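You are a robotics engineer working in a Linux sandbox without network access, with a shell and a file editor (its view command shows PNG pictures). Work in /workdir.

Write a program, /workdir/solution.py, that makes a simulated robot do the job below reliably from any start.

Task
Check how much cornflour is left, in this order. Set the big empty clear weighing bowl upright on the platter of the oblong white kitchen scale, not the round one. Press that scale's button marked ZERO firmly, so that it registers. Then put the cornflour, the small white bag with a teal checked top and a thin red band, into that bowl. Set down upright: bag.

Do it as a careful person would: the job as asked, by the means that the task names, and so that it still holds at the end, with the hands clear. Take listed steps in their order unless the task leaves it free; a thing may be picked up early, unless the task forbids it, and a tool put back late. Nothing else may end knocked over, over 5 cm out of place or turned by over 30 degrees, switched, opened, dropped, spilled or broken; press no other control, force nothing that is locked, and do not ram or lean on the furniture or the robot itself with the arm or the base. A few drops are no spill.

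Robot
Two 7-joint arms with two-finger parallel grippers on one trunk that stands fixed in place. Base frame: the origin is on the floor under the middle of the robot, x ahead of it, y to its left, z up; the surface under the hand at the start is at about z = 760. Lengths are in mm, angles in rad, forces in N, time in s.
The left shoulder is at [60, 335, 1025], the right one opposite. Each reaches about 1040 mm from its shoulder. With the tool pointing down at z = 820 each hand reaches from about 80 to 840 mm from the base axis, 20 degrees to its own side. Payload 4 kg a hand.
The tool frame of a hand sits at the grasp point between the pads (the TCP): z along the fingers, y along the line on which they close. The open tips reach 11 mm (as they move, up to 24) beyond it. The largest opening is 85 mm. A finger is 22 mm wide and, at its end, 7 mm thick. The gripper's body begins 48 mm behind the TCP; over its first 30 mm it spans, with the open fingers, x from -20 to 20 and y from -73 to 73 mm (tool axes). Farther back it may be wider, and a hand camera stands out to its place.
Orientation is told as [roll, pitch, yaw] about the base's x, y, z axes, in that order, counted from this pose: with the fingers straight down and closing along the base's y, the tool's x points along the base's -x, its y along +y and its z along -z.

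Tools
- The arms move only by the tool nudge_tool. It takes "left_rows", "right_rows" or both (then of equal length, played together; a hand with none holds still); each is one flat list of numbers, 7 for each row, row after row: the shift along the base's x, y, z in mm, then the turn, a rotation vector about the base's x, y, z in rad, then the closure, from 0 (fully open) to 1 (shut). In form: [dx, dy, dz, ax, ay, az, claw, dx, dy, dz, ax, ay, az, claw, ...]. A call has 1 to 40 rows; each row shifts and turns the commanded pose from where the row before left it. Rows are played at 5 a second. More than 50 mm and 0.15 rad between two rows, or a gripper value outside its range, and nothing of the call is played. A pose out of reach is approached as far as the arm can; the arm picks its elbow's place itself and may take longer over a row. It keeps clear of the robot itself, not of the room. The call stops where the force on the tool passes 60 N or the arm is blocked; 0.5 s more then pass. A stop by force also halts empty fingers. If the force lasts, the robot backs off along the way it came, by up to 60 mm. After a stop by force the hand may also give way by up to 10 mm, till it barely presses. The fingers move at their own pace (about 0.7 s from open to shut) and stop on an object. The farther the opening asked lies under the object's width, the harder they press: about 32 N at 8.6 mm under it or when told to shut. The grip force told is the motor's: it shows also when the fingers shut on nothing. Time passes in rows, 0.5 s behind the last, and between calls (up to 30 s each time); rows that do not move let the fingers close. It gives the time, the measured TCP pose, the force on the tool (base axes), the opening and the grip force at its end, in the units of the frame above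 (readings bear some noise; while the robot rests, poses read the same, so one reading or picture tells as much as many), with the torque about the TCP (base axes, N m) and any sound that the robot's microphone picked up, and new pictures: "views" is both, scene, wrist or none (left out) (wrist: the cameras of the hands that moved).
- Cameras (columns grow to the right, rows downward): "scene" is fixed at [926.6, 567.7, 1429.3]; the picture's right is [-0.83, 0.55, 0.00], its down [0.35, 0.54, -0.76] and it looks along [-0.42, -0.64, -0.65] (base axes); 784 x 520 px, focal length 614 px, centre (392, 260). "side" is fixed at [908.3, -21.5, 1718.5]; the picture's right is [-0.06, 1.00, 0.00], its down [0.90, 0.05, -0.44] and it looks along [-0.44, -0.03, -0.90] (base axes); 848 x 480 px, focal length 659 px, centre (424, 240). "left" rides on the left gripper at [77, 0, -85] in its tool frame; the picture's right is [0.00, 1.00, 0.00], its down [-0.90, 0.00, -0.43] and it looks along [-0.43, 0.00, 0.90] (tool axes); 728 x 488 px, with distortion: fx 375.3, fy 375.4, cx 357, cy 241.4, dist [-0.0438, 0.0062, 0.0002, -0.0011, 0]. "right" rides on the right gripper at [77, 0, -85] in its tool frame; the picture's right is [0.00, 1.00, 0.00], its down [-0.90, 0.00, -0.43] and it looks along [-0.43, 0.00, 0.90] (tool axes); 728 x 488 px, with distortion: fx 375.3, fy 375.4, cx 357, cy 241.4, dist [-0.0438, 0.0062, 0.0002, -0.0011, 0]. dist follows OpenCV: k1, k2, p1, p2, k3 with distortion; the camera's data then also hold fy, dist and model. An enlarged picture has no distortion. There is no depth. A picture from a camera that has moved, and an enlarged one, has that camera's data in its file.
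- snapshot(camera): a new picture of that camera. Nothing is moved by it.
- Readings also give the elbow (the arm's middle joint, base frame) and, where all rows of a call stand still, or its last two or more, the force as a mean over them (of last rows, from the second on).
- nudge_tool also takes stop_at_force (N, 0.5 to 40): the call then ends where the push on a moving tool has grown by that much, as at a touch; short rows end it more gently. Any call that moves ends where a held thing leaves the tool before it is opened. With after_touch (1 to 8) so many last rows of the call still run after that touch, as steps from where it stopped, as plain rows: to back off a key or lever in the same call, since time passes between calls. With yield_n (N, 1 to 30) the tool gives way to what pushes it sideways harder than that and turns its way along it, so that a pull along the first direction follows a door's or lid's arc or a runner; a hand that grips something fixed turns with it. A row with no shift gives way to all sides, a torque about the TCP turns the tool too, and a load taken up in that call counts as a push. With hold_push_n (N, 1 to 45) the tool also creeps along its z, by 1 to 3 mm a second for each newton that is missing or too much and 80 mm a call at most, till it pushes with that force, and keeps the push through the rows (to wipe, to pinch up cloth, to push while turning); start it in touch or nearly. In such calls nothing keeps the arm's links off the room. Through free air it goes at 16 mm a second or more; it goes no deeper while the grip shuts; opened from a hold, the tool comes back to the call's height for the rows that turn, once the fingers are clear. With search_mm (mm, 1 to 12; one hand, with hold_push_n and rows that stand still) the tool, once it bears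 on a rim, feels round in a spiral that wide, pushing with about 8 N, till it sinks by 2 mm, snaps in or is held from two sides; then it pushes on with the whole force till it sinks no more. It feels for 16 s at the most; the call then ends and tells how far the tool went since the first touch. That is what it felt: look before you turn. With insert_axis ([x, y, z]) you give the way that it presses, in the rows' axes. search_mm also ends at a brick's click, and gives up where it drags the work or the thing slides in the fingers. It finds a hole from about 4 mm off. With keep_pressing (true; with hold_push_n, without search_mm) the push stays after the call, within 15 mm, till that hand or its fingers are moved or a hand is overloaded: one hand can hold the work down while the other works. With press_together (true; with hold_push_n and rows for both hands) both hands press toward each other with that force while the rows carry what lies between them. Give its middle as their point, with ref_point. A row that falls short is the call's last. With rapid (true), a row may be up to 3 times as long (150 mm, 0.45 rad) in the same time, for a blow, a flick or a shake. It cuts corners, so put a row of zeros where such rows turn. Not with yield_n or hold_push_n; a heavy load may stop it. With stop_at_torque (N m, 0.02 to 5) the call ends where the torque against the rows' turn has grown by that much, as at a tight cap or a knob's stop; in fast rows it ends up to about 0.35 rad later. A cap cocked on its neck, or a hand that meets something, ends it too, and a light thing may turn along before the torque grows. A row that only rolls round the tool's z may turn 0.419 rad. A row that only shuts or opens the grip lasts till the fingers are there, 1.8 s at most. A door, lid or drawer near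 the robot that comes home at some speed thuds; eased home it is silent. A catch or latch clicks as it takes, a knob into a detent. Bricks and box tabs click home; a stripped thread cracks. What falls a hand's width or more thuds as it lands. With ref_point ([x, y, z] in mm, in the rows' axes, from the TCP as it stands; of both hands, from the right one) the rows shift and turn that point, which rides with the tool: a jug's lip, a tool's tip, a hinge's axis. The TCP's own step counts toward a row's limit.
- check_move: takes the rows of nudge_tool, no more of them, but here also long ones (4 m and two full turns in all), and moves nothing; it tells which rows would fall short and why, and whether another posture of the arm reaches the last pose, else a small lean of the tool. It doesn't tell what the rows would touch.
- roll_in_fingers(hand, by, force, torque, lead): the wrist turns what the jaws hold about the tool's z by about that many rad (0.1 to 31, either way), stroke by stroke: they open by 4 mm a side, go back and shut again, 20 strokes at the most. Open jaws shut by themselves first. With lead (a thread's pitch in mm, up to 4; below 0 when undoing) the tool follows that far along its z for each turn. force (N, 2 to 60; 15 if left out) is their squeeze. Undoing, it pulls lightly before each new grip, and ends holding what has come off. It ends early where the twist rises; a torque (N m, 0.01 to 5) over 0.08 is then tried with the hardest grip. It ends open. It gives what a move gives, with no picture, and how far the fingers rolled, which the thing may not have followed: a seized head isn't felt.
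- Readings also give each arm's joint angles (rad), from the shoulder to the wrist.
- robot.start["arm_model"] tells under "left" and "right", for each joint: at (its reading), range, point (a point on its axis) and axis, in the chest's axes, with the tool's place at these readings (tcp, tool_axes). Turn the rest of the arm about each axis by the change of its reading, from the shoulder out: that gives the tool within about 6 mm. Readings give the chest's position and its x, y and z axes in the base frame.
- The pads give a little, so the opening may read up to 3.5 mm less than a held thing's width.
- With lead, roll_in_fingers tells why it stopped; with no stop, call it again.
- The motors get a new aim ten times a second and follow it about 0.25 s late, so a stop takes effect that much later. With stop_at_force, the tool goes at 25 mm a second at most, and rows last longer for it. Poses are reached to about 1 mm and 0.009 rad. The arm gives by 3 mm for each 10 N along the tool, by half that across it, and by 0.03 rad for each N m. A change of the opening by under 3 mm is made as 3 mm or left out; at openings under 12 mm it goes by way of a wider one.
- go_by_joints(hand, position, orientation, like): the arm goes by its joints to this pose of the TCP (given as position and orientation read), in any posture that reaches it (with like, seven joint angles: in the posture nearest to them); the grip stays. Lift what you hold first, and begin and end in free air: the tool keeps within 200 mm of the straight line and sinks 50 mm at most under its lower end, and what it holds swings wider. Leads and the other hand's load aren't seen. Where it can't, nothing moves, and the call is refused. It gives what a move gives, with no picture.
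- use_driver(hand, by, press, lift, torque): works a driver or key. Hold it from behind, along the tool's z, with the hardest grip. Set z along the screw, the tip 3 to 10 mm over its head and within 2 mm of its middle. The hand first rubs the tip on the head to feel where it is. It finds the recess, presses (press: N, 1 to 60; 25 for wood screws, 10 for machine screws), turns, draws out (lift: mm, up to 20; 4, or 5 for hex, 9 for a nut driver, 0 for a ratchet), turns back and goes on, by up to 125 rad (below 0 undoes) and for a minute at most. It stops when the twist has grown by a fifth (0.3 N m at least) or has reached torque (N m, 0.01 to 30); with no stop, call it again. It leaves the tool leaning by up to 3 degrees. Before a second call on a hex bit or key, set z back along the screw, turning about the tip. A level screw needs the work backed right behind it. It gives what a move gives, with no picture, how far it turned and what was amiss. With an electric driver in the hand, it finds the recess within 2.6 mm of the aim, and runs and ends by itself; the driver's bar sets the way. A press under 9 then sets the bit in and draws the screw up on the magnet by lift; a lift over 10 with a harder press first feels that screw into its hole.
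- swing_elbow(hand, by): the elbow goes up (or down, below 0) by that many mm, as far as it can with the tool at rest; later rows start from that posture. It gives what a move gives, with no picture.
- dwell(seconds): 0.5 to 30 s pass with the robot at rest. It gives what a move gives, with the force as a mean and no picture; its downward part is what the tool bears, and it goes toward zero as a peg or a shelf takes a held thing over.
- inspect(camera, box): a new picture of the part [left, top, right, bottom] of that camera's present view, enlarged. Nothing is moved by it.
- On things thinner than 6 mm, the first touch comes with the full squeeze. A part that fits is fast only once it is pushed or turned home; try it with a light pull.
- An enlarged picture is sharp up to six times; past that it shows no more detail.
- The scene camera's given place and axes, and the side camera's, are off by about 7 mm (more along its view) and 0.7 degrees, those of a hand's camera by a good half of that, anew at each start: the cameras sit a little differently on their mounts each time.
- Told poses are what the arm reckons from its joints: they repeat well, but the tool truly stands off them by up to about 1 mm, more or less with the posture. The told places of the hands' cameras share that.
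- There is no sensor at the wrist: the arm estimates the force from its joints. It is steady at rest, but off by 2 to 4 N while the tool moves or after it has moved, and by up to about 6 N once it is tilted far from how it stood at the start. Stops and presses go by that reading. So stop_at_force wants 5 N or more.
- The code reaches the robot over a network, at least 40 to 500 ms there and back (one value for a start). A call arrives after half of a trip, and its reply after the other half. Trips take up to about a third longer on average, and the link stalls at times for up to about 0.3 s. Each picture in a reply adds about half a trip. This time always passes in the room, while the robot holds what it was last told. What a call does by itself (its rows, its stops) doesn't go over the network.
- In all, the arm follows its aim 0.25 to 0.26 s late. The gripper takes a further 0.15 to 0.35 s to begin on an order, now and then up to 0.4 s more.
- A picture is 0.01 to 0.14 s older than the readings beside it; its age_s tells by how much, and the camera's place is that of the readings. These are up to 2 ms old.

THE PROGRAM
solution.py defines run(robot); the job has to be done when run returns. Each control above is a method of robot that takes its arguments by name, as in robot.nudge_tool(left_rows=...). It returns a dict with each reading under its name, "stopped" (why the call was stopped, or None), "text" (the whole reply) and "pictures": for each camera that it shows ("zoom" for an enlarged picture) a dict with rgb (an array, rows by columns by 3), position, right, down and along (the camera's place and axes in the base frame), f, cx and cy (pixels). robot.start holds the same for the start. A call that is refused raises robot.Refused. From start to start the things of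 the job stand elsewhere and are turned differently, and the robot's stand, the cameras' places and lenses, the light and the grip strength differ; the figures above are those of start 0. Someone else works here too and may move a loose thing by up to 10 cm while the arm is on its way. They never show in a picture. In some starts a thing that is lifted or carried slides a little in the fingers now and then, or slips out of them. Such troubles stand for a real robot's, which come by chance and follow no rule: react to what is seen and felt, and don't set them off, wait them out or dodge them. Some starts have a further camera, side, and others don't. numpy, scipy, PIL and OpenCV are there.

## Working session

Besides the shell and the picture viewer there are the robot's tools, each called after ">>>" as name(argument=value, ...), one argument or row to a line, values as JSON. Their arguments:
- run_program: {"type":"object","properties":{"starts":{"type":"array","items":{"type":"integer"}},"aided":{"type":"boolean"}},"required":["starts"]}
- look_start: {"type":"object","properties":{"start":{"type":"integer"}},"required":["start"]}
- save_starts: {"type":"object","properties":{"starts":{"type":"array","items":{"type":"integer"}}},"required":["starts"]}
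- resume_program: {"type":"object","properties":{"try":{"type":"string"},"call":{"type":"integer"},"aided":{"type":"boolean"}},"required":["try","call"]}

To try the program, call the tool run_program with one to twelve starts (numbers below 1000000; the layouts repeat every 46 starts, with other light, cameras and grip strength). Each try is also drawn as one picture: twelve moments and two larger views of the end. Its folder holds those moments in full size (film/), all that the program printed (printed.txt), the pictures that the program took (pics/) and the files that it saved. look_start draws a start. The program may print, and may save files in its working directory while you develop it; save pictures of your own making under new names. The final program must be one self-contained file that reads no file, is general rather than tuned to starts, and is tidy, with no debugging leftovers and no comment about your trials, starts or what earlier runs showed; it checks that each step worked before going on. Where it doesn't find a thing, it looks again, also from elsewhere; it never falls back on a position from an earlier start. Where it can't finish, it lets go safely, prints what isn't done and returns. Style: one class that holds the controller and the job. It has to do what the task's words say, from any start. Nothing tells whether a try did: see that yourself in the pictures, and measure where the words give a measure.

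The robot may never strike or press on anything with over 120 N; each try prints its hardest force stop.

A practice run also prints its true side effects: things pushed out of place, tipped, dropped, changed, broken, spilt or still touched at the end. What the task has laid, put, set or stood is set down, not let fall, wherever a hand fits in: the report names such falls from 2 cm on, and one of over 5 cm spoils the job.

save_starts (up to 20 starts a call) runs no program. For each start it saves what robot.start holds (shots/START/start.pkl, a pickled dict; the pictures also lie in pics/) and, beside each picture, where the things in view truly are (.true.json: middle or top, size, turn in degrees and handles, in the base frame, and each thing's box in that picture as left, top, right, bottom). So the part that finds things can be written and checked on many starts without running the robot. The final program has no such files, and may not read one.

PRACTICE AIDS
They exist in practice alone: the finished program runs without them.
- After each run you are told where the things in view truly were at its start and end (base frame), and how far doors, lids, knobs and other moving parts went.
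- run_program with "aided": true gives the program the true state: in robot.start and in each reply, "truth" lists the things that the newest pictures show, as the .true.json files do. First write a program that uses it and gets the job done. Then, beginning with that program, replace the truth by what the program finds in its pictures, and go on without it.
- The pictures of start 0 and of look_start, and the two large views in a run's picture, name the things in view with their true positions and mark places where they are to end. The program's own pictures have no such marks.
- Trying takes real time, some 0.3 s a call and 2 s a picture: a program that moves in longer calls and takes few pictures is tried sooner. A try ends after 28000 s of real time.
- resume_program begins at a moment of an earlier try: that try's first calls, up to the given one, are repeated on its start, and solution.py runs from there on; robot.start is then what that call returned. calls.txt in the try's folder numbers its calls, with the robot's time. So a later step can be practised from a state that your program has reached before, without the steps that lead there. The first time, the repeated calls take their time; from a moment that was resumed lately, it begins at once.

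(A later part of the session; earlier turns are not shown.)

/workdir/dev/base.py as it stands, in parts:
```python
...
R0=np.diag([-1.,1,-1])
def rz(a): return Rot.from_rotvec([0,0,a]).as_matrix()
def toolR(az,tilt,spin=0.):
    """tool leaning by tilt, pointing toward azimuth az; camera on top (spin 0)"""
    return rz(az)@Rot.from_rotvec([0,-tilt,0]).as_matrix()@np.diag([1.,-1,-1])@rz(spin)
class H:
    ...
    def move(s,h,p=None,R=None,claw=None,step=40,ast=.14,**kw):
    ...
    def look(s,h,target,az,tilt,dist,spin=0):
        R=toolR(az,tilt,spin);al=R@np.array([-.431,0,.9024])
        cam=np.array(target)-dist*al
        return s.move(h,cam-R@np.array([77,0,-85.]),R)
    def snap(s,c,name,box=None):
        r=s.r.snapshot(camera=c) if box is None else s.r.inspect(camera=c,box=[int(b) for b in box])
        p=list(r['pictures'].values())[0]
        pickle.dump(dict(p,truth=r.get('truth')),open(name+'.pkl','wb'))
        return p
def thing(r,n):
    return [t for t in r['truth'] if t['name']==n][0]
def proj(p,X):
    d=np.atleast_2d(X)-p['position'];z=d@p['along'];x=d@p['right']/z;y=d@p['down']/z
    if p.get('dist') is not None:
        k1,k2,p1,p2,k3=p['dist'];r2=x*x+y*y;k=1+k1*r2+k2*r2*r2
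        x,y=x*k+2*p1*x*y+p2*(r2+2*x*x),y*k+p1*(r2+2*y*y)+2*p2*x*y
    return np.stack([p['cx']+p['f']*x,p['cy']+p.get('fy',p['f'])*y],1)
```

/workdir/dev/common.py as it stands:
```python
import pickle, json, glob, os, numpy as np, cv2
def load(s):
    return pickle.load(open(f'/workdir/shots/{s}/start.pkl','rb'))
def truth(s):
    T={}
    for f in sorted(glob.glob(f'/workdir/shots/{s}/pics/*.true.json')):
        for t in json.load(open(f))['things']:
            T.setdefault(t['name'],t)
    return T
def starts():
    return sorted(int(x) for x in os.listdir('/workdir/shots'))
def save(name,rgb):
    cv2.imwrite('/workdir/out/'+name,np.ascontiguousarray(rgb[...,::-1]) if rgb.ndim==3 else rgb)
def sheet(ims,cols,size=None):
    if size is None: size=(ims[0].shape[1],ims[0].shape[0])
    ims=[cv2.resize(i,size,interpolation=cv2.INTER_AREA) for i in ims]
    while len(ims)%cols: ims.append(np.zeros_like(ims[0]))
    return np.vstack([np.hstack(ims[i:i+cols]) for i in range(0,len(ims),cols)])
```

```bash
cd /workdir; ls runs/004_start0 runs/004_start0/*/; cut -c1-700 runs/004_start0/printed.txt | head -70; cat runs/004_start0/calls.txt | cut -c1-200
```

```text
runs/004_start0:
calls.txt
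film
film.png
grip0.pkl
grip1.pkl
pics
printed.txt
solution.py

runs/004_start0/film/:
00_0s.png
01_0s.png
02_0s.png
03_0s.png
04_0s.png
05_0s.png
06_6s.png
07_6s.png
08_6s.png
09_6s.png
10_6s.png
11_6s.png

runs/004_start0/pics/:
000_left.json
000_left.png
000_right.json
000_right.png
000_scene.json
000_scene.png
000_side.json
000_side.png
001_scene.json
001_scene.png
002_zoom.json
002_zoom.png
003_zoom.json
003_zoom.png
['Refused', 'start']
dict_keys(['stopped', 'text', 'time', 'left_position', 'left_orientation', 'left_contact_force', 'left_torque', 'left_grip_width', 'left_finger_force', 'left_joint angles', 'left_elbow', 'right_position', 'right_orientation', 'right_contact_force', 'right_torque', 'right_grip_width', 'right_finger_force', 'right_joint angles', 'right_elbow', 'chest position', 'chest axes', 'truth', 'pictures', 'arm_model'])
{'name': 'weighing bowl', 'centre': [590.0, 69.0, 793.0], 'size': [249.0, 182.0, 65.0], 'yaw': 134.0, 'tilt': 0, 'foot_top_z': [760.0, 825.0]}
dict_keys(['stopped', 'text', 'taken', 'truth', 'pictures']) taken
every row is in reach
left hand would fall short: row 1, 2 (row 1: joint 6, 7 at its end (1 is at the shoulder); short by 1.0 mm and 0.297 rad; another posture of the arm reaches the last pose)
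{'stopped': None, 'left hand would fall short': 'row 1, 2 (row 1: joint 6, 7 at its end (1 is at the shoulder); short by 1.0 mm and 0.297 rad; another posture of the arm reaches the last pose)', 'truth': [{'name': 'weighing bowl', 'centre': [590.0, 69.0, 793.0], 'size': [249.0, 182.0, 65.0], 'yaw': 134.0, 'tilt': 0, 'foot_top_z': [760.0, 825.0]}, {'name': 'scale platter', 'top': [700.0, -321.0, 800.0], 'size': [80.0, 80.0], 'yaw': -135.0}, {'name': 'scale zero button', 'centre': [675.0, -220.0, 787.0], 'handles': [[674.0, -220.0, 789.0]], 'moves': 'slides', 'axis': [0.0, 0.0, -1.0], 'now': -0.0, 'shut_open': [0.0, 2.0]}, {'name': 'cornflour bag', 'centre': [712.0, 244.0, 822.0], 'size': [100
right hand would fall short: row 1, 2 (row 1: joint 6, 7 at its end (1 is at the shoulder); short by 2.0 mm and 0.314 rad; another posture of the arm reaches the last pose)
every row is in reach
{'stopped': None, 'every row is in reach': '', 'truth': [{'name': 'weighing bowl', 'centre': [590.0, 69.0, 793.0], 'size': [249.0, 182.0, 65.0], 'yaw': 134.0, 'tilt': 0, 'foot_top_z': [760.0, 825.0]}, {'name': 'scale platter', 'top': [700.0, -321.0, 800.0], 'size': [80.0, 80.0], 'yaw': -135.0}, {'name': 'scale zero button', 'centre': [675.0, -220.0, 787.0], 'handles': [[674.0, -220.0, 789.0]], 'moves': 'slides', 'axis': [0.0, 0.0, -1.0], 'now': -0.0, 'shut_open': [0.0, 2.0]}, {'name': 'cornflour bag', 'centre': [712.0, 244.0, 822.0], 'size': [100.0, 55.0, 124.0], 'yaw': -117.0, 'tilt': 0, 'foot_top_z': [760.0, 884.0]}, {'name': 'scale bowl', 'top': [590.0, 69.0, 764.0], 'size': [125.0, 91.0]
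left to [ 524.  144. 1012.] err [-0.5 -0.1 -0.1] 0.003 F [-2.1, -3.0, -1.6] w 85.2 q [0.194, 0.504, -0.305, 1.326, 0.147, 1.335, 1.141] t 3.3
time: 3.3
left_position: [523.4, 143.9, 1011.9]
left_orientation: [0.002, 0.002, 1.501]
left_contact_force: [-2.1, -3.0, -1.6]
left_torque: [0.31, -0.33, 0.04]
left_grip_width: 85.2
left_finger_force: 0.1
left_joint angles: [0.194, 0.504, -0.305, 1.326, 0.147, 1.335, 1.141]
left_elbow: [258.9, 297.2, 1393.9]
right_position: [505.1, -200.2, 1031.4]
right_orientation: [0.0, 0.0, 0.0]
right_contact_force: [-0.1, 0.5, -0.1]
right_torque: [0.0, -0.05, -0.01]
right_grip_width: 85.2
right_finger_force: 0.0
right_joint angles: [-0.278, 0.546, -0.944, 1.4, 0.44, 1.415, 2.48]
right_elbow: [263.8, -397.0, 1387.1]
left joints allow a turn about the tool's z of: [2.618, -5.236]
chest position: [0.0, 0.1, 1024.8]
chest axes: [[1.0, 0.0, 0.0], [0.0, 1.0, 0.0], [0.0, 0.0, 1.0]]
right to [ 505. -200. 1031.] err [ 0.  -0.4 -0.5] 0.004 F [-1.7, 0.4, -1.6] w 85.2 q [-0.086, 0.443, -0.567, 1.412, 0.237, 1.351, 1.152] t 6.0
1 0.1 s snapshot
2 0.2 s inspect
3 0.3 s inspect
4 0.3 s check_move
5 0.4 s check_move
6 0.4 s check_move
7 0.5 s check_move
8 3.3 s nudge_tool
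9 6.0 s nudge_tool
```

```bash
cd /workdir; python3 -c "
import cv2,numpy as np
a=cv2.imread('runs/004_start0/pics/002_zoom.png');b=cv2.imread('runs/004_start0/pics/003_zoom.png');print(a.shape,b.shape)
g=lambda i:(255*(i/255.)**.6).astype('uint8')
h=600
cv2.imwrite('out/a.png',np.hstack([cv2.resize(g(i),(i.shape[1]*h//i.shape[0],h)) for i in(a,b)]))
"; cat runs/004_start0/pics/002_zoom.json
cd dev; cat > e2.py <<'E'
def run(robot):
    h=H(robot);d=np.radians;S=robot.start
    bowl=np.array(thing(S,'weighing bowl')['centre']);bag=np.array(thing(S,'cornflour bag')['centre'])
    plat=np.array(thing(S,'scale platter')['top']);sc=np.array(thing(S,'kitchen scale')['centre'])
    def shots(hand,name,c,r):
        p=h.snap(hand,name);u=proj(p,c)[0];s=r*p['f']/((c-p['position'])@p['along'])
        h.snap(hand,name+'z',[max(0,u[0]-s),max(0,u[1]-s),min(728,u[0]+s),min(488,u[1]+s)])
    h.move('left',R=rz(1.5)@R0);h.move('right',R=rz(-1.5)@R0)
    h.move('left',R=rz(3.1)@R0);h.move('right',R=rz(-3.1)@R0)
    h.move('left',[450,400,1050])
    for i,(az,t,dist) in enumerate([(0,25.5,330),(0,25.5,260),(30,55,300),(-30,55,300),(70,55,300)]):
        h.look('right',sc,d(az),d(t),dist);shots('right','scale%d'%i,sc,115)
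    for i,(az,t,dist) in enumerate([(30,25.5,380),(44,70,330)]):
        h.look('right',bowl,d(az),d(t),dist);shots('right','bowlr%d'%i,bowl,140)
    h.move('right',[450,-350,1050],toolR(0,0))
    for i,(az,t,dist) in enumerate([(-46,25.5,380),(-46,70,330),(-46,95,330),(0,90,330)]):
        h.look('left',bowl,d(az),d(t),dist);shots('left','bowl%d'%i,bowl,140)
    for i,(az,t,dist) in enumerate([(-27,25.5,300),(-27,60,280),(-27,90,280),(-70,90,280),(-117,80,280),(20,70,300),(63,60,300)]):
        h.look('left',bag,d(az),d(t),dist);shots('left','bag%d'%i,bag,85)
E
cat base.py e2.py > ../solution.py
```

```text
(520, 784, 3) (480, 848, 3)
{"position": [926.6, 567.7, 1429.3], "right": [-0.835, 0.5502, 0.0], "down": [0.355, 0.5387, -0.7641], "along": [-0.4204, -0.638, -0.6452], "f": 1227.9, "cx": 176.0, "cy": 520.0, "age_s": 0.03}
```

View /workdir/out/a.png

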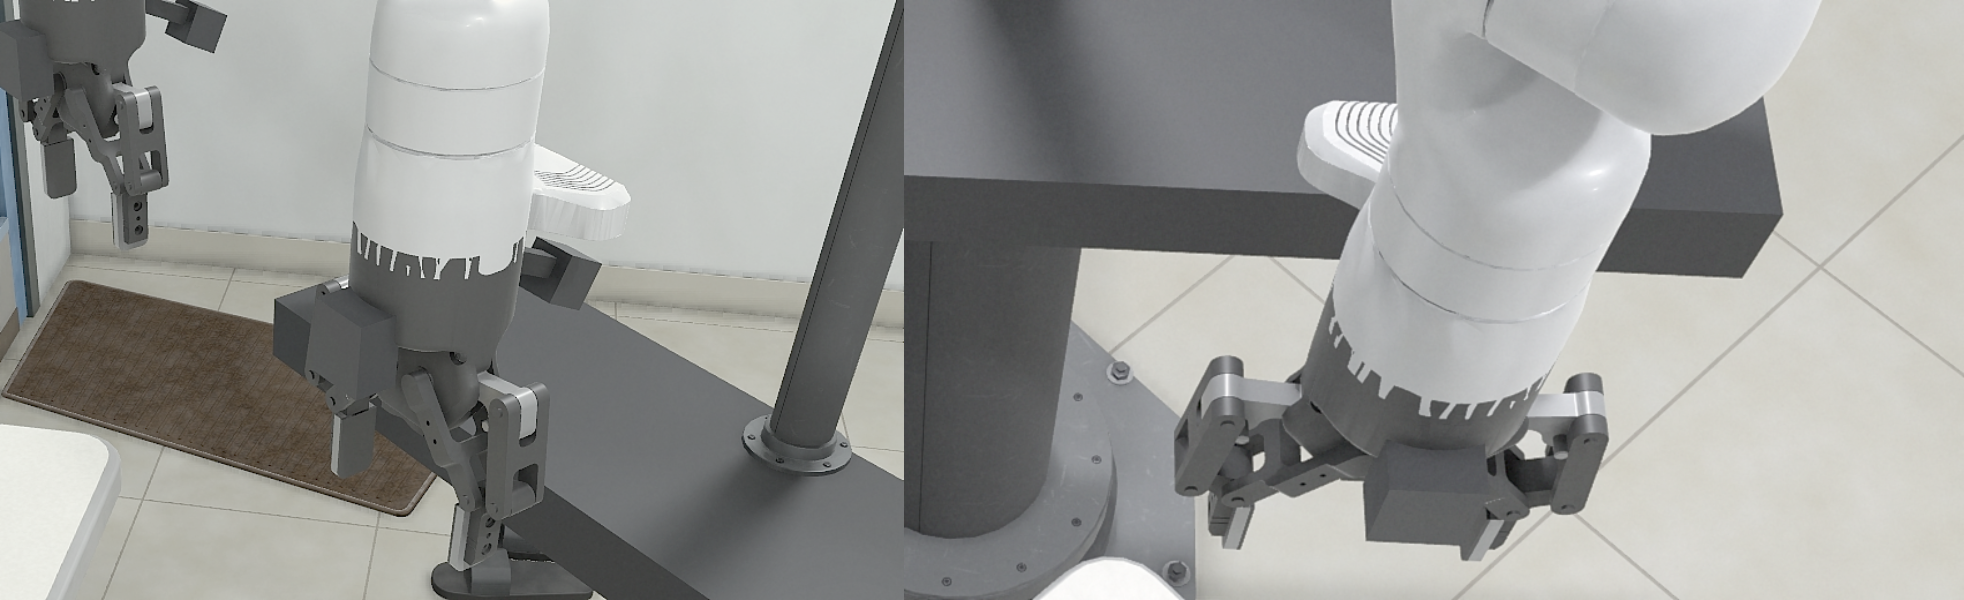

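>>> run_program(
  starts=[0],
  aided=true,
)

```text
start 0: the program ran to its end; ended at 68 s after 60 calls; force stops 0; side effects: none; picture: runs/005_start0/film.png
truly, at the start (base frame, mm): weighing bowl middle [590.0, 69.0, 793.0], turned 134.0 degrees; scale platter top [700.0, -321.0, 800.0], turned -135.0 degrees; scale zero button middle [675.0, -220.0, 787.0], slid to -0.0 (shut 0.0, open 2.0); cornflour bag middle [712.0, 244.0, 822.0], turned -117.0 degrees; scale bowl top [590.0, 69.0, 764.0], turned 134.0 degrees; kitchen scale middle [707.0, -288.0, 780.0], turned 171.0 degrees; scale power button middle [761.0, -233.0, 787.0], slid to -0.0 (shut 0.0, open 2.0); round scale tare button middle [756.0, -410.0, 782.0], slid to -0.0 (shut 0.0, open 2.0); spatula middle [821.0, -146.0, 766.0], turned -48.0 degrees; round scale power button middle [782.0, -410.0, 782.0], slid to -0.0 (shut 0.0, open 2.0)
truly, at the end (base frame, mm): weighing bowl middle [590.0, 69.0, 793.0], turned 134.0 degrees; scale platter top [700.0, -321.0, 800.0], turned -135.0 degrees; scale zero button middle [675.0, -220.0, 787.0], slid to -0.0 (shut 0.0, open 2.0); cornflour bag middle [712.0, 244.0, 822.0], turned -117.0 degrees; scale bowl top [590.0, 69.0, 764.0], turned 134.0 degrees; dough ball middle [973.0, 80.0, 773.0]; kitchen scale middle [707.0, -288.0, 780.0], turned 171.0 degrees; dough piece middle [902.0, -95.0, 772.0]; spatula middle [821.0, -146.0, 766.0], turned -48.0 degrees; dough piece middle [940.0, -51.0, 770.0]; work tray middle [903.0, -98.0, 774.0], turned -131.0 degrees; dough piece middle [898.0, -115.0, 773.0]; dough ball middle [998.0, 130.0, 773.0]; dough ball middle [1005.0, 52.0, 774.0]; dough piece middle [892.0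, -150.0, 771.0]; round scale tare button middle [756.0, -410.0, 782.0], slid to -0.0 (shut 0.0, open 2.0)
truly, parts that move: scale zero button slides from 0 (shut) to 2 (open) mm: -0 at the start, -0 to -0 on the way, -0 at the end; scale power button slides from 0 (shut) to 2 (open) mm: -0 at the start, -0 to -0 on the way, -0 at the end; round scale tare button slides from 0 (shut) to 2 (open) mm: -0 at the start, -0 to -0 on the way, -0 at the end; round scale power button slides from 0 (shut) to 2 (open) mm: -0 at the start, -0 to -0 on the way, -0 at the end
.4, 1.2, 0.3] w 85.2 q [0.019, 0.553, -0.099, 1.613, 0.185, 0.532, -0.23] t 17.0
right to [ 601. -349.  929.] err [-1.   1.2 -0.3] 0.007 F [-0.4, 0.8, -3.1] w 85.2 q [-1.126, 0.836, -1.065, 2.124, 0.494, -0.115, 0.499] t 18.9
right to [ 601. -227.  929.] err [ 0.3 -1.4 -0.9] 0.008 F [-2.5, 2.3, 0.0] w 85.2 q [0.312, 0.642, -0.433, 2.002, -1.487, -1.091, 0.684] t 21.8
right to [ 665. -403.  929.] err [-0.  -0.3  0.1] 0.004 F [1.5, -0.3, -1.9] w 85.2 q [-0.984, 1.234, -1.168, 1.173, 0.106, 1.108, 1.513] t 25.5
right to [ 562.   53. 1063.] err [0.6 0.8 0.8] 0.005 F [1.9, -1.9, -1.7] w 85.2 q [0.489, 0.494, -0.333, 1.274, 0.311, 0.972, -0.353] t 28.9
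right to [462. -54. 927.] err [13.4 15.4 19. ] 0.116 F [-0.5, -0.3, -3.8] w 85.2 q [0.368, 0.497, -0.105, 2.529, 0.279, -0.984, 0.003] t 32.0
right to [ 450. -350. 1050.] err [-0.9  0.5  0. ] 0.008 F [1.2, -0.2, 1.1] w 85.2 q [-0.935, 0.522, -1.377, 1.593, 0.51, 1.449, -0.48] t 36.7
left to [ 567.   93. 1063.] err [-0.7  2.  -0.1] 0.004 F [-0.8, -1.2, -2.4] w 85.2 q [0.213, 0.33, -0.155, 1.506, -0.175, 0.915, 0.534] t 39.8
left to [467. 197. 927.] err [ 11. -11.  14.] 0.079 F [-0.7, -0.1, -0.7] w 85.2 q [-1.077, 1.223, -1.436, 2.534, -0.335, -0.569, 1.567] t 43.8
left to [439. 226. 839.] err [ 39.6 -38.9  99.8] 0.504 F [-1.5, 0.7, -1.3] w 85.2 q [-1.086, 1.232, -1.414, 2.527, -0.284, -0.543, 1.543] t 44.9
left to [377.  69. 858.] err [101.1 117.7  81.1] 0.909 F [-1.6, 0.5, -1.3] w 85.2 q [-1.086, 1.232, -1.414, 2.527, -0.286, -0.543, 1.543] t 45.8
left to [ 683.  259. 1012.] err [ 0.2 -0.8 -0.1] 0.009 F [-3.1, -1.7, -0.2] w 85.2 q [-0.054, 0.517, -0.129, 1.381, -0.143, 0.843, 0.497] t 48.6
left to [602. 300. 944.] err [ 0.3  0.3 -1.4] 0.006 F [-1.5, -1.1, 0.1] w 85.2 q [-1.087, 0.976, -1.25, 2.241, -0.316, -0.405, 1.295] t 51.6
left to [563. 320. 866.] err [ 0.3 -0.4  1.4] 0.004 F [-2.6, -1.4, 0.9] w 85.2 q [-1.426, 1.967, -1.152, 2.307, 0.597, -0.501, 1.532] t 54.0
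left to [655. 402. 866.] err [-0.3  0.1 -1.5] 0.003 F [0.3, 1.9, -0.1] w 85.2 q [-1.087, 1.871, -1.559, 1.07, 0.208, 1.223, 1.735] t 57.3
left to [784. 384. 894.] err [-84.9  11.  -19.1] 0.55 F [-1.5, 2.6, 0.7] w 85.2 q [-0.579, 1.77, -1.585, 0.119, 0.18, 1.939, 1.824] t 59.3
left to [565. 190. 935.] err [-0.4  1.   1.6] 0.007 F [-0.9, -0.6, 1.2] w 85.2 q [0.061, 1.145, -1.166, 2.227, -1.021, -2.047, 0.6] t 65.2
left to [651. 124. 960.] err [-0.5  0.  -0.2] 0.003 F [-1.2, -0.6, -0.6] w 85.2 q [0.489, 1.145, -0.759, 0.944, -1.593, -1.929, 0.955] t 68.0
```

```bash
cd /workdir/dev; python3 -c "
from common import *
L=lambda n:pickle.load(open('/workdir/runs/005_start0/'+n+'.pkl','rb'))['rgb']
save('a.png',sheet([L('scale%dz'%i) for i in (0,1,2,3)],2))
save('b.png',sheet([L(n) for n in ('bowlr0z','bowlr1z','bowl0z','bowl1z')],2))
save('c.png',sheet([L('bag%dz'%i)[:,100:628] for i in (0,1,2,3,5,6)],3))
"
```

```text
(no output)
```

View /workdir/out/a.png

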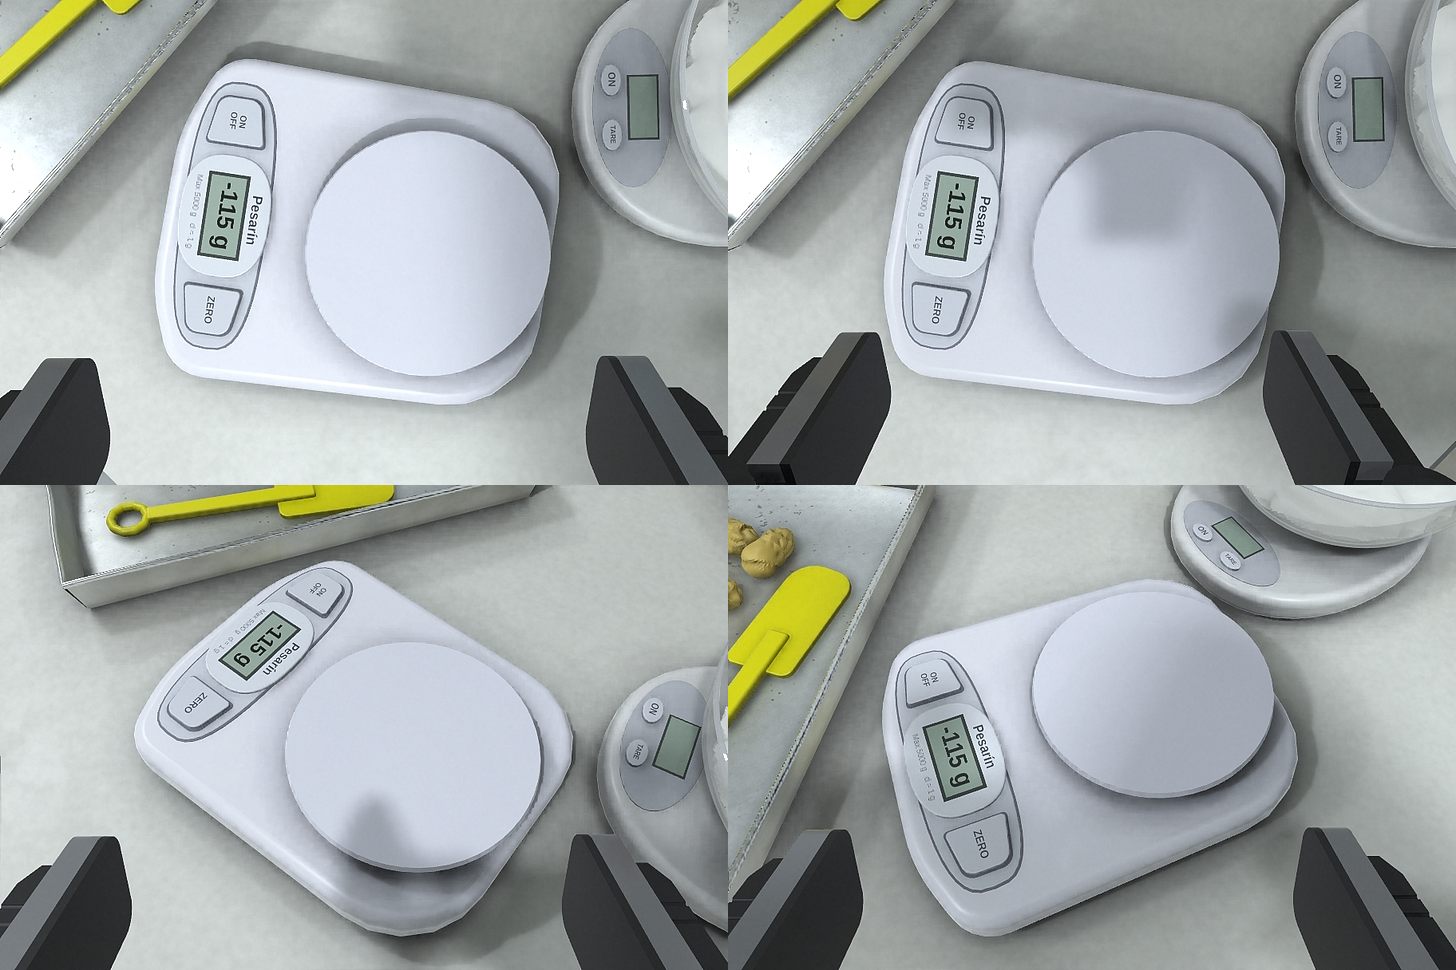

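View /workdir/out/b.png

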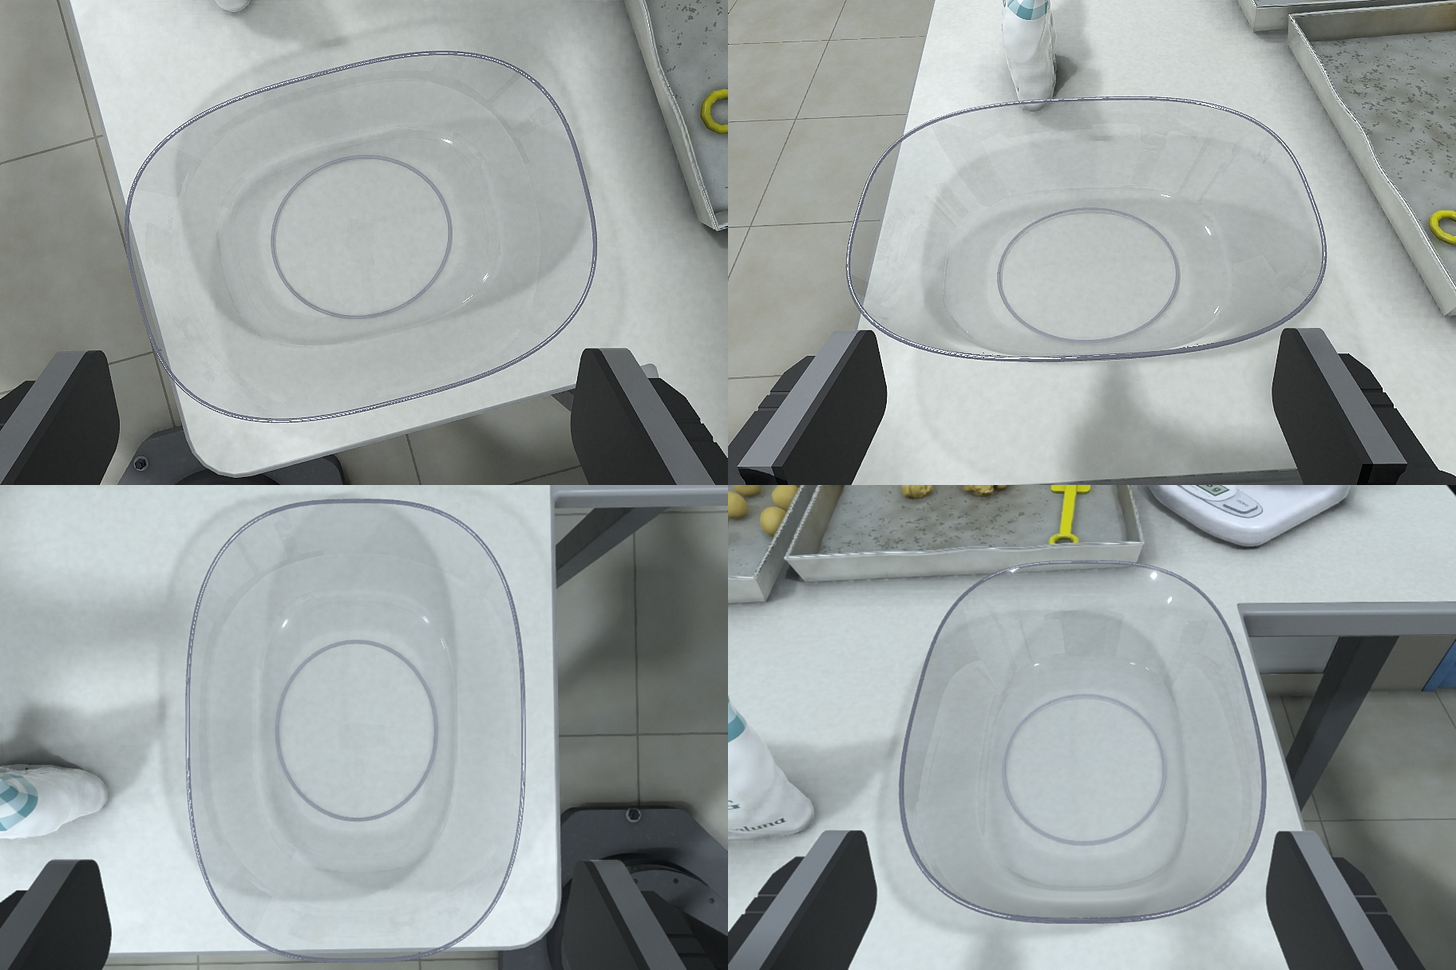

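View /workdir/out/c.png

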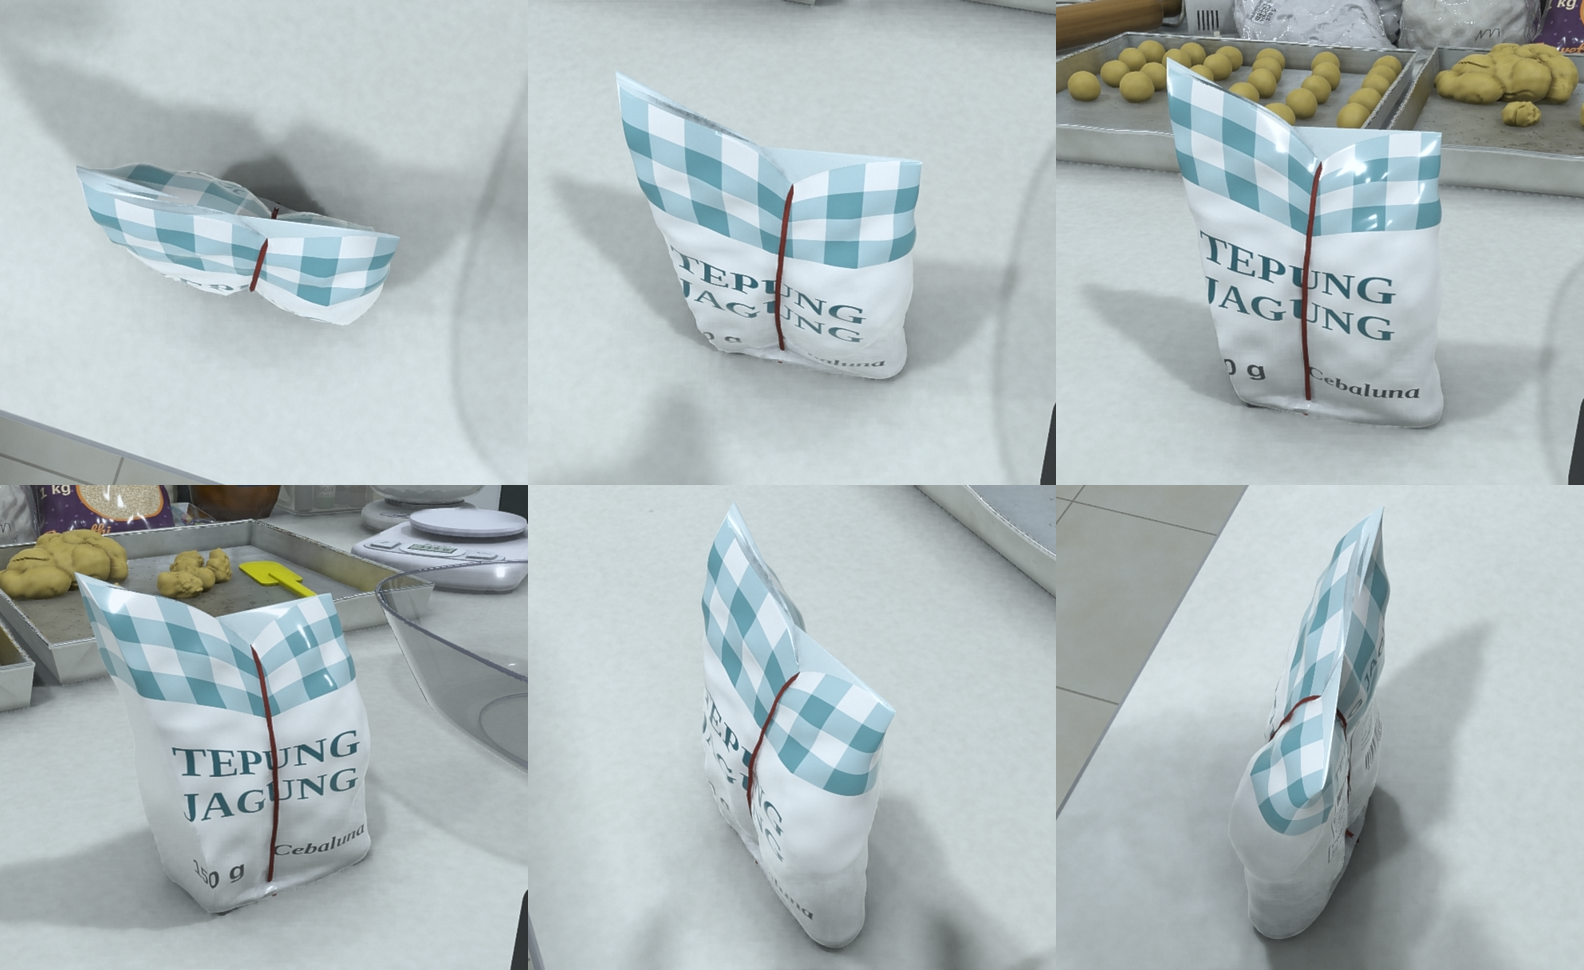

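```bash
cd /workdir/dev; cat >> common.py <<'E'
def proj(p,X):
    X=np.asarray(X,float);d=X-p['position'];z=d@p['along'];x=d@p['right']/z;y=d@p['down']/z
    if p.get('dist') is not None:
        k1,k2,p1,p2,k3=p['dist'];r2=x*x+y*y;k=1+k1*r2+k2*r2*r2
        x,y=x*k+2*p1*x*y+p2*(r2+2*x*x),y*k+p1*(r2+2*y*y)+2*p2*x*y
    return np.stack([p['cx']+p['f']*x,p['cy']+p.get('fy',p['f'])*y],-1)
def rect(p,o,eu,ev,ur,vr,res,off=0.5):
    U,V=np.meshgrid(np.arange(ur[0],ur[1],res*np.sign(ur[1]-ur[0])),np.arange(vr[0],vr[1],res*np.sign(vr[1]-vr[0])))
    X=np.array(o)+U[...,None]*np.array(eu)+V[...,None]*np.array(ev)
    uv=(proj(p,X)-off).astype(np.float32)
    return cv2.remap(p['rgb'],uv[...,0],uv[...,1],cv2.INTER_CUBIC)
def grid(im,ur,vr,res,st=20):
    im=im.copy()
    for u in range(int(np.ceil(min(ur)/st))*st,int(max(ur)),st):
        x=int(abs(u-ur[0])/res);im[::3,min(x,im.shape[1]-1)]=(255,0,0);cv2.putText(im,str(u),(x+2,12),0,.4,(200,0,0),1)
    for v in range(int(np.ceil(min(vr)/st))*st,int(max(vr)),st):
        y=int(abs(v-vr[0])/res);im[min(y,im.shape[0]-1),::3]=(255,0,0);cv2.putText(im,str(v),(2,y-2),0,.4,(200,0,0),1)
    return im
def PK(run,n): return pickle.load(open(glob.glob(f'/workdir/runs/{run:03d}_*/{n}.pkl')[0],'rb'))
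E
python3 -c "
from common import *
a=np.radians(81);u=np.array([np.cos(a),np.sin(a),0]);v=np.array([-np.sin(a),np.cos(a),0])
p=PK(5,'scale1z');print({k:w for k,w in p.items() if k not in('rgb','truth')})
im=rect(p,[700,-321,788],v,u,(-90,90),(-70,140),.2)
save('a.png',grid(im,(-90,90),(-70,140),.2,10))
"
```

```text
{'position': array([ 705.9, -287.1, 1039.6]), 'right': array([-3.e-04, -1.e+00,  7.e-04]), 'down': array([-1.0e+00,  3.0e-04, -8.1e-03]), 'along': array([ 8.1e-03, -7.0e-04, -1.0e+00]), 'f': 537.5, 'cx': 362.6, 'cy': 241.0, 'age_s': 0.023}
```

View /workdir/out/a.png

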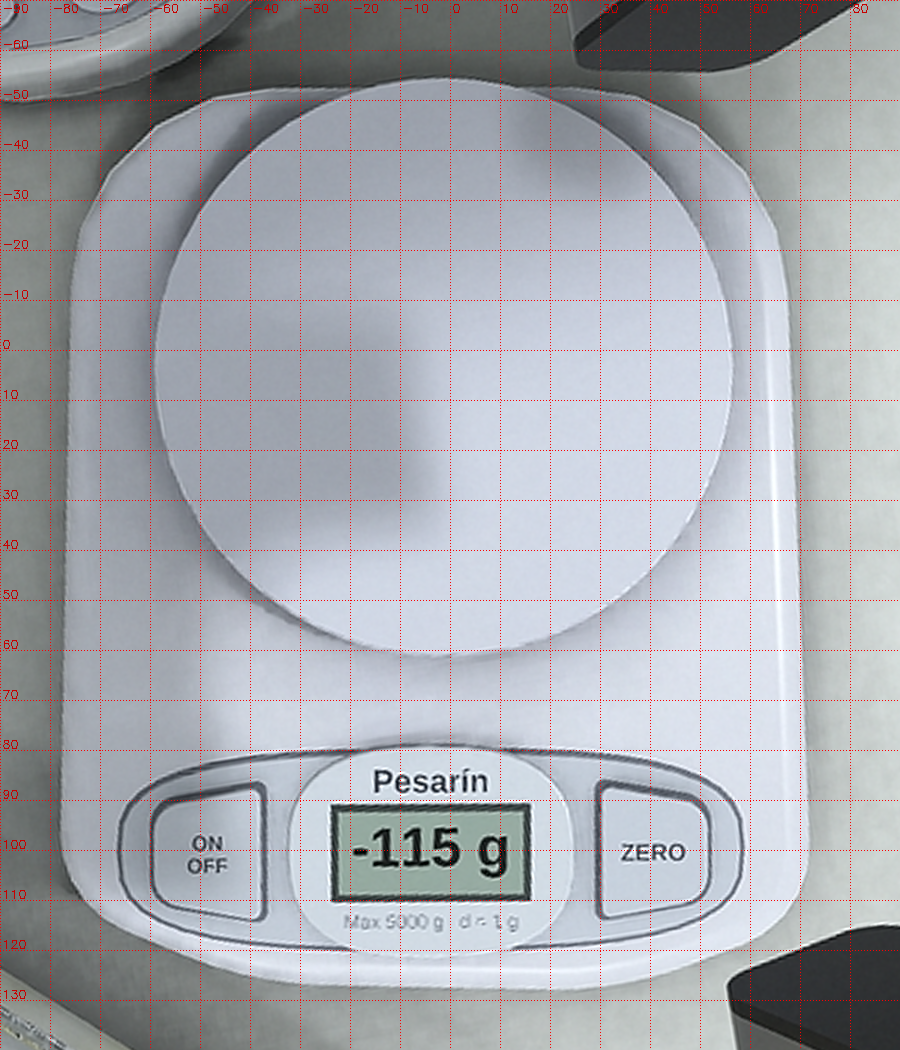

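```bash
cd /workdir/dev; cat > e3.py <<'E'
def run(robot):
    h=H(robot);d=np.radians;S=robot.start
    bowl=np.array(thing(S,'weighing bowl')['centre']);bag=np.array(thing(S,'cornflour bag')['centre'])
    def shots(hand,name,c,r):
        p=h.snap(hand,name);u=proj(p,c)[0];s=r*p['f']/((c-p['position'])@p['along'])
        h.snap(hand,name+'z',[max(0,u[0]-s),max(0,u[1]-s*.66),min(p['rgb'].shape[1],u[0]+s),min(p['rgb'].shape[0],u[1]+s*.66)])
    # right hand photographs the left gripper
    h.move('right',[620,-250,1100],toolR(d(90),d(60),np.pi)@rz(0))
    h.move('left',[600,150,1000],R0)
    c=np.array([600,150,1070.])
    shots('right','g0',c,190)
    h.move('left',claw=1);robot.dwell(seconds=1);shots('right','g1',c,190)
    h.move('left',R=rz(np.pi/2)@R0);shots('right','g2',c,190)
    h.move('left',claw=.6);robot.dwell(seconds=1);shots('right','g3',c,190)
    h.move('left',[450,400,1050],R0,claw=0)
    # low views of the bowl
    for i,az in enumerate([44,75]):
        R=toolR(d(az),d(60),np.pi)
        p=bowl-np.array([np.cos(d(az)),np.sin(d(az)),0])*190;p[2]=950
        h.move('right',p,R);p[2]=865;h.move('right',p,R);shots('right','low%d'%i,bowl,140)
        p[2]=950;h.move('right',p,R)
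    h.move('right',[450,-350,1050],R0)
    for i,az in enumerate([-46]):
        R=toolR(d(az),d(55),np.pi)
        p=bowl-np.array([np.cos(d(az)),np.sin(d(az)),0])*190;p[2]=950
        h.move('left',p,R);p[2]=845;h.move('left',p,R);shots('left','lowl%d'%i,bowl,120)
        p[2]=950;h.move('left',p,R)
E
cat base.py e3.py > ../solution.py
```

```text
(no output)
```

>>> run_program(
  starts=[0],
  aided=true,
)

```text
start 0: the program ran to its end; ended at 36 s after 32 calls; force stops 0; side effects: none; picture: runs/006_start0/film.png
truly, at the start (base frame, mm): weighing bowl middle [590.0, 69.0, 793.0], turned 134.0 degrees; scale platter top [700.0, -321.0, 800.0], turned -135.0 degrees; scale zero button middle [675.0, -220.0, 787.0], slid to -0.0 (shut 0.0, open 2.0); cornflour bag middle [712.0, 244.0, 822.0], turned -117.0 degrees; scale bowl top [590.0, 69.0, 764.0], turned 134.0 degrees; kitchen scale middle [707.0, -288.0, 780.0], turned 171.0 degrees; scale power button middle [761.0, -233.0, 787.0], slid to -0.0 (shut 0.0, open 2.0); round scale tare button middle [756.0, -410.0, 782.0], slid to -0.0 (shut 0.0, open 2.0); spatula middle [821.0, -146.0, 766.0], turned -48.0 degrees; round scale power button middle [782.0, -410.0, 782.0], slid to -0.0 (shut 0.0, open 2.0)
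truly, at the end (base frame, mm): weighing bowl middle [590.0, 69.0, 793.0], turned 134.0 degrees; scale platter top [700.0, -321.0, 800.0], turned -135.0 degrees; scale zero button middle [675.0, -220.0, 787.0], slid to -0.0 (shut 0.0, open 2.0); cornflour bag middle [712.0, 244.0, 822.0], turned -117.0 degrees; scale bowl top [590.0, 69.0, 764.0], turned 134.0 degrees; kitchen scale middle [707.0, -288.0, 780.0], turned 171.0 degrees; round scale tare button middle [756.0, -410.0, 782.0], slid to -0.0 (shut 0.0, open 2.0); scale power button middle [761.0, -233.0, 787.0], slid to -0.0 (shut 0.0, open 2.0); flour bowl middle [770.0, -498.0, 816.0], turned -130.0 degrees; round scale power button middle [782.0, -410.0, 782.0], slid to -0.0 (shut 0.0, open 2.0); round scale middle [770.0, -476.0, 774.0], turned -179.0 degrees
truly, parts that move: scale zero button slides from 0 (shut) to 2 (open) mm: -0 at the start, -0 to -0 on the way, -0 at the end; scale power button slides from 0 (shut) to 2 (open) mm: -0 at the start, -0 to -0 on the way, -0 at the end; round scale tare button slides from 0 (shut) to 2 (open) mm: -0 at the start, -0 to -0 on the way, -0 at the end; round scale power button slides from 0 (shut) to 2 (open) mm: -0 at the start, -0 to -0 on the way, -0 at the end
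right to [ 620. -250. 1100.] err [-38.5  15.5 -23.1] 0.611 F [0.9, -1.3, -1.1] w 85.2 q [-0.452, 1.588, -2.709, 1.459, 1.517, 1.984, 3.061] t 3.1
left to [ 600.  150. 1000.] err [-0.2 -0.5 -0.4] 0.004 F [-1.3, -0.9, -0.2] w 85.2 q [0.047, 0.738, -0.611, 1.04, 0.396, 1.471, 2.576] t 4.1
left to [ 600.  150. 1000.] err [0.4 0.5 0.4] 0.004 F [-1.5, -0.9, -0.2] w 0.0 q [0.045, 0.737, -0.611, 1.044, 0.396, 1.47, 2.574] t 5.8
left to [ 600.  150. 1000.] err [-0.2 -0.9 -0.3] 0.004 F [-0.6, -0.5, -0.2] w 0.0 q [0.199, 0.681, -0.26, 1.051, 0.168, 1.429, 1.141] t 10.5
left to [ 600.  149. 1000.] err [0.  0.2 0. ] 0.002 F [-0.7, -0.6, 0.0] w 34.0 q [0.199, 0.681, -0.262, 1.051, 0.168, 1.429, 1.143] t 12.0
left to [ 450.  400. 1050.] err [0.1 0.2 0.8] 0.003 F [-1.7, -1.0, 0.0] w 85.2 q [-0.833, 0.335, -0.894, 1.571, 0.265, 1.363, 3.051] t 17.0
right to [453. -63. 950.] err [ 3.  -3.7  3. ] 0.009 F [-0.1, -0.4, -2.0] w 85.2 q [-0.398, 1.532, -1.95, 2.534, 2.253, 1.518, 1.808] t 19.4
right to [453. -63. 865.] err [ 4.4 -3.7 79.3] 0.013 F [0.8, 0.5, -2.4] w 85.2 q [-0.513, 1.112, -1.531, 2.531, 2.487, 1.052, 1.393] t 21.4
right to [453. -63. 950.] err [ 2.2  1.4 -0.1] 0.012 F [1.5, 0.0, -3.0] w 85.2 q [-0.497, 1.072, -1.531, 2.527, 2.475, 1.042, 1.36] t 22.5
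right to [ 541. -115.  950.] err [-2.4 -1.2 -0.8] 0.013 F [2.1, -1.1, -3.6] w 85.2 q [-0.764, 0.929, -1.051, 1.941, 2.463, -0.422, 1.979] t 24.6
right to [ 541. -115.  865.] err [0.7 0.2 0.5] 0.004 F [1.2, -1.2, -3.3] w 85.2 q [-0.726, 1.136, -1.005, 1.951, 2.494, -0.283, 2.117] t 25.8
right to [ 541. -115.  950.] err [-0.9  0.4  0.2] 0.009 F [2.1, -0.5, -4.2] w 85.2 q [-0.745, 0.904, -1.035, 1.929, 2.473, -0.435, 1.944] t 27.1
right to [ 450. -350. 1050.] err [ 0.1 -0.6 -0.3] 0.009 F [0.2, 0.6, -2.9] w 85.2 q [0.258, 0.204, 0.396, 1.628, 3.053, -1.321, 0.154] t 30.3
left to [458. 206. 950.] err [-0.  -0.3 -0.3] 0.008 F [-2.7, -0.6, -0.7] w 85.2 q [-0.99, 0.511, -0.96, 2.48, 1.051, -0.433, 3.051] t 33.1
left to [458. 206. 845.] err [ 1.1  1.6 65.7] 0.005 F [-1.5, -1.2, 0.4] w 85.2 q [-0.466, 0.49, -0.257, 2.532, 1.103, -0.792, 3.063] t 34.5
left to [458. 206. 950.] err [ 0.1 -0.1  0.6] 0.012 F [-2.1, -1.8, -1.3] w 85.2 q [-0.555, 0.33, -0.372, 2.494, 1.257, -0.698, 2.793] t 35.5
```

```bash
cd /workdir/dev; python3 -c "
from common import *
ims=[]
for n,c in (('g0',[600,150,1000]),('g1',[600,150,1000]),('g2',[600,150,1000]),('g3',[600,150,1000])):
    p=PK(6,n)
    im=rect(p,c,[1,0,0],[0,0,1],(-110,110),(220,-40),.55);im=(255*(im/255.)**.6).astype('uint8')
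    ims.append(grid(im,(-110,110),(220,-40),.55,20))
print(p['position'])
save('a.png',np.hstack(ims))
ims=[]
for n in ('low0z','low1z','lowl0z'):
    p=PK(6,n);c=np.array([590,69,760.]);d=c-p['position'];d[2]=0;d/=np.linalg.norm(d);e=np.array([d[1],-d[0],0]);print(p['position'],np.degrees(np.arctan2(d[1],d[0])))
    ims.append(grid(rect(p,c,e,[0,0,1],(-140,140),(90,-20),.35),(-140,140),(90,-20),.35,20))
save('b.png',np.vstack(ims))
"
```

```text
[ 529.  -333.3 1089.9]
[ 378.2 -144.4  920.9] 45.21559928160076
[ 512.4 -221.6  841.1] 75.04895005456193
[381.4 288.2 897. ] -46.41938059432576
```

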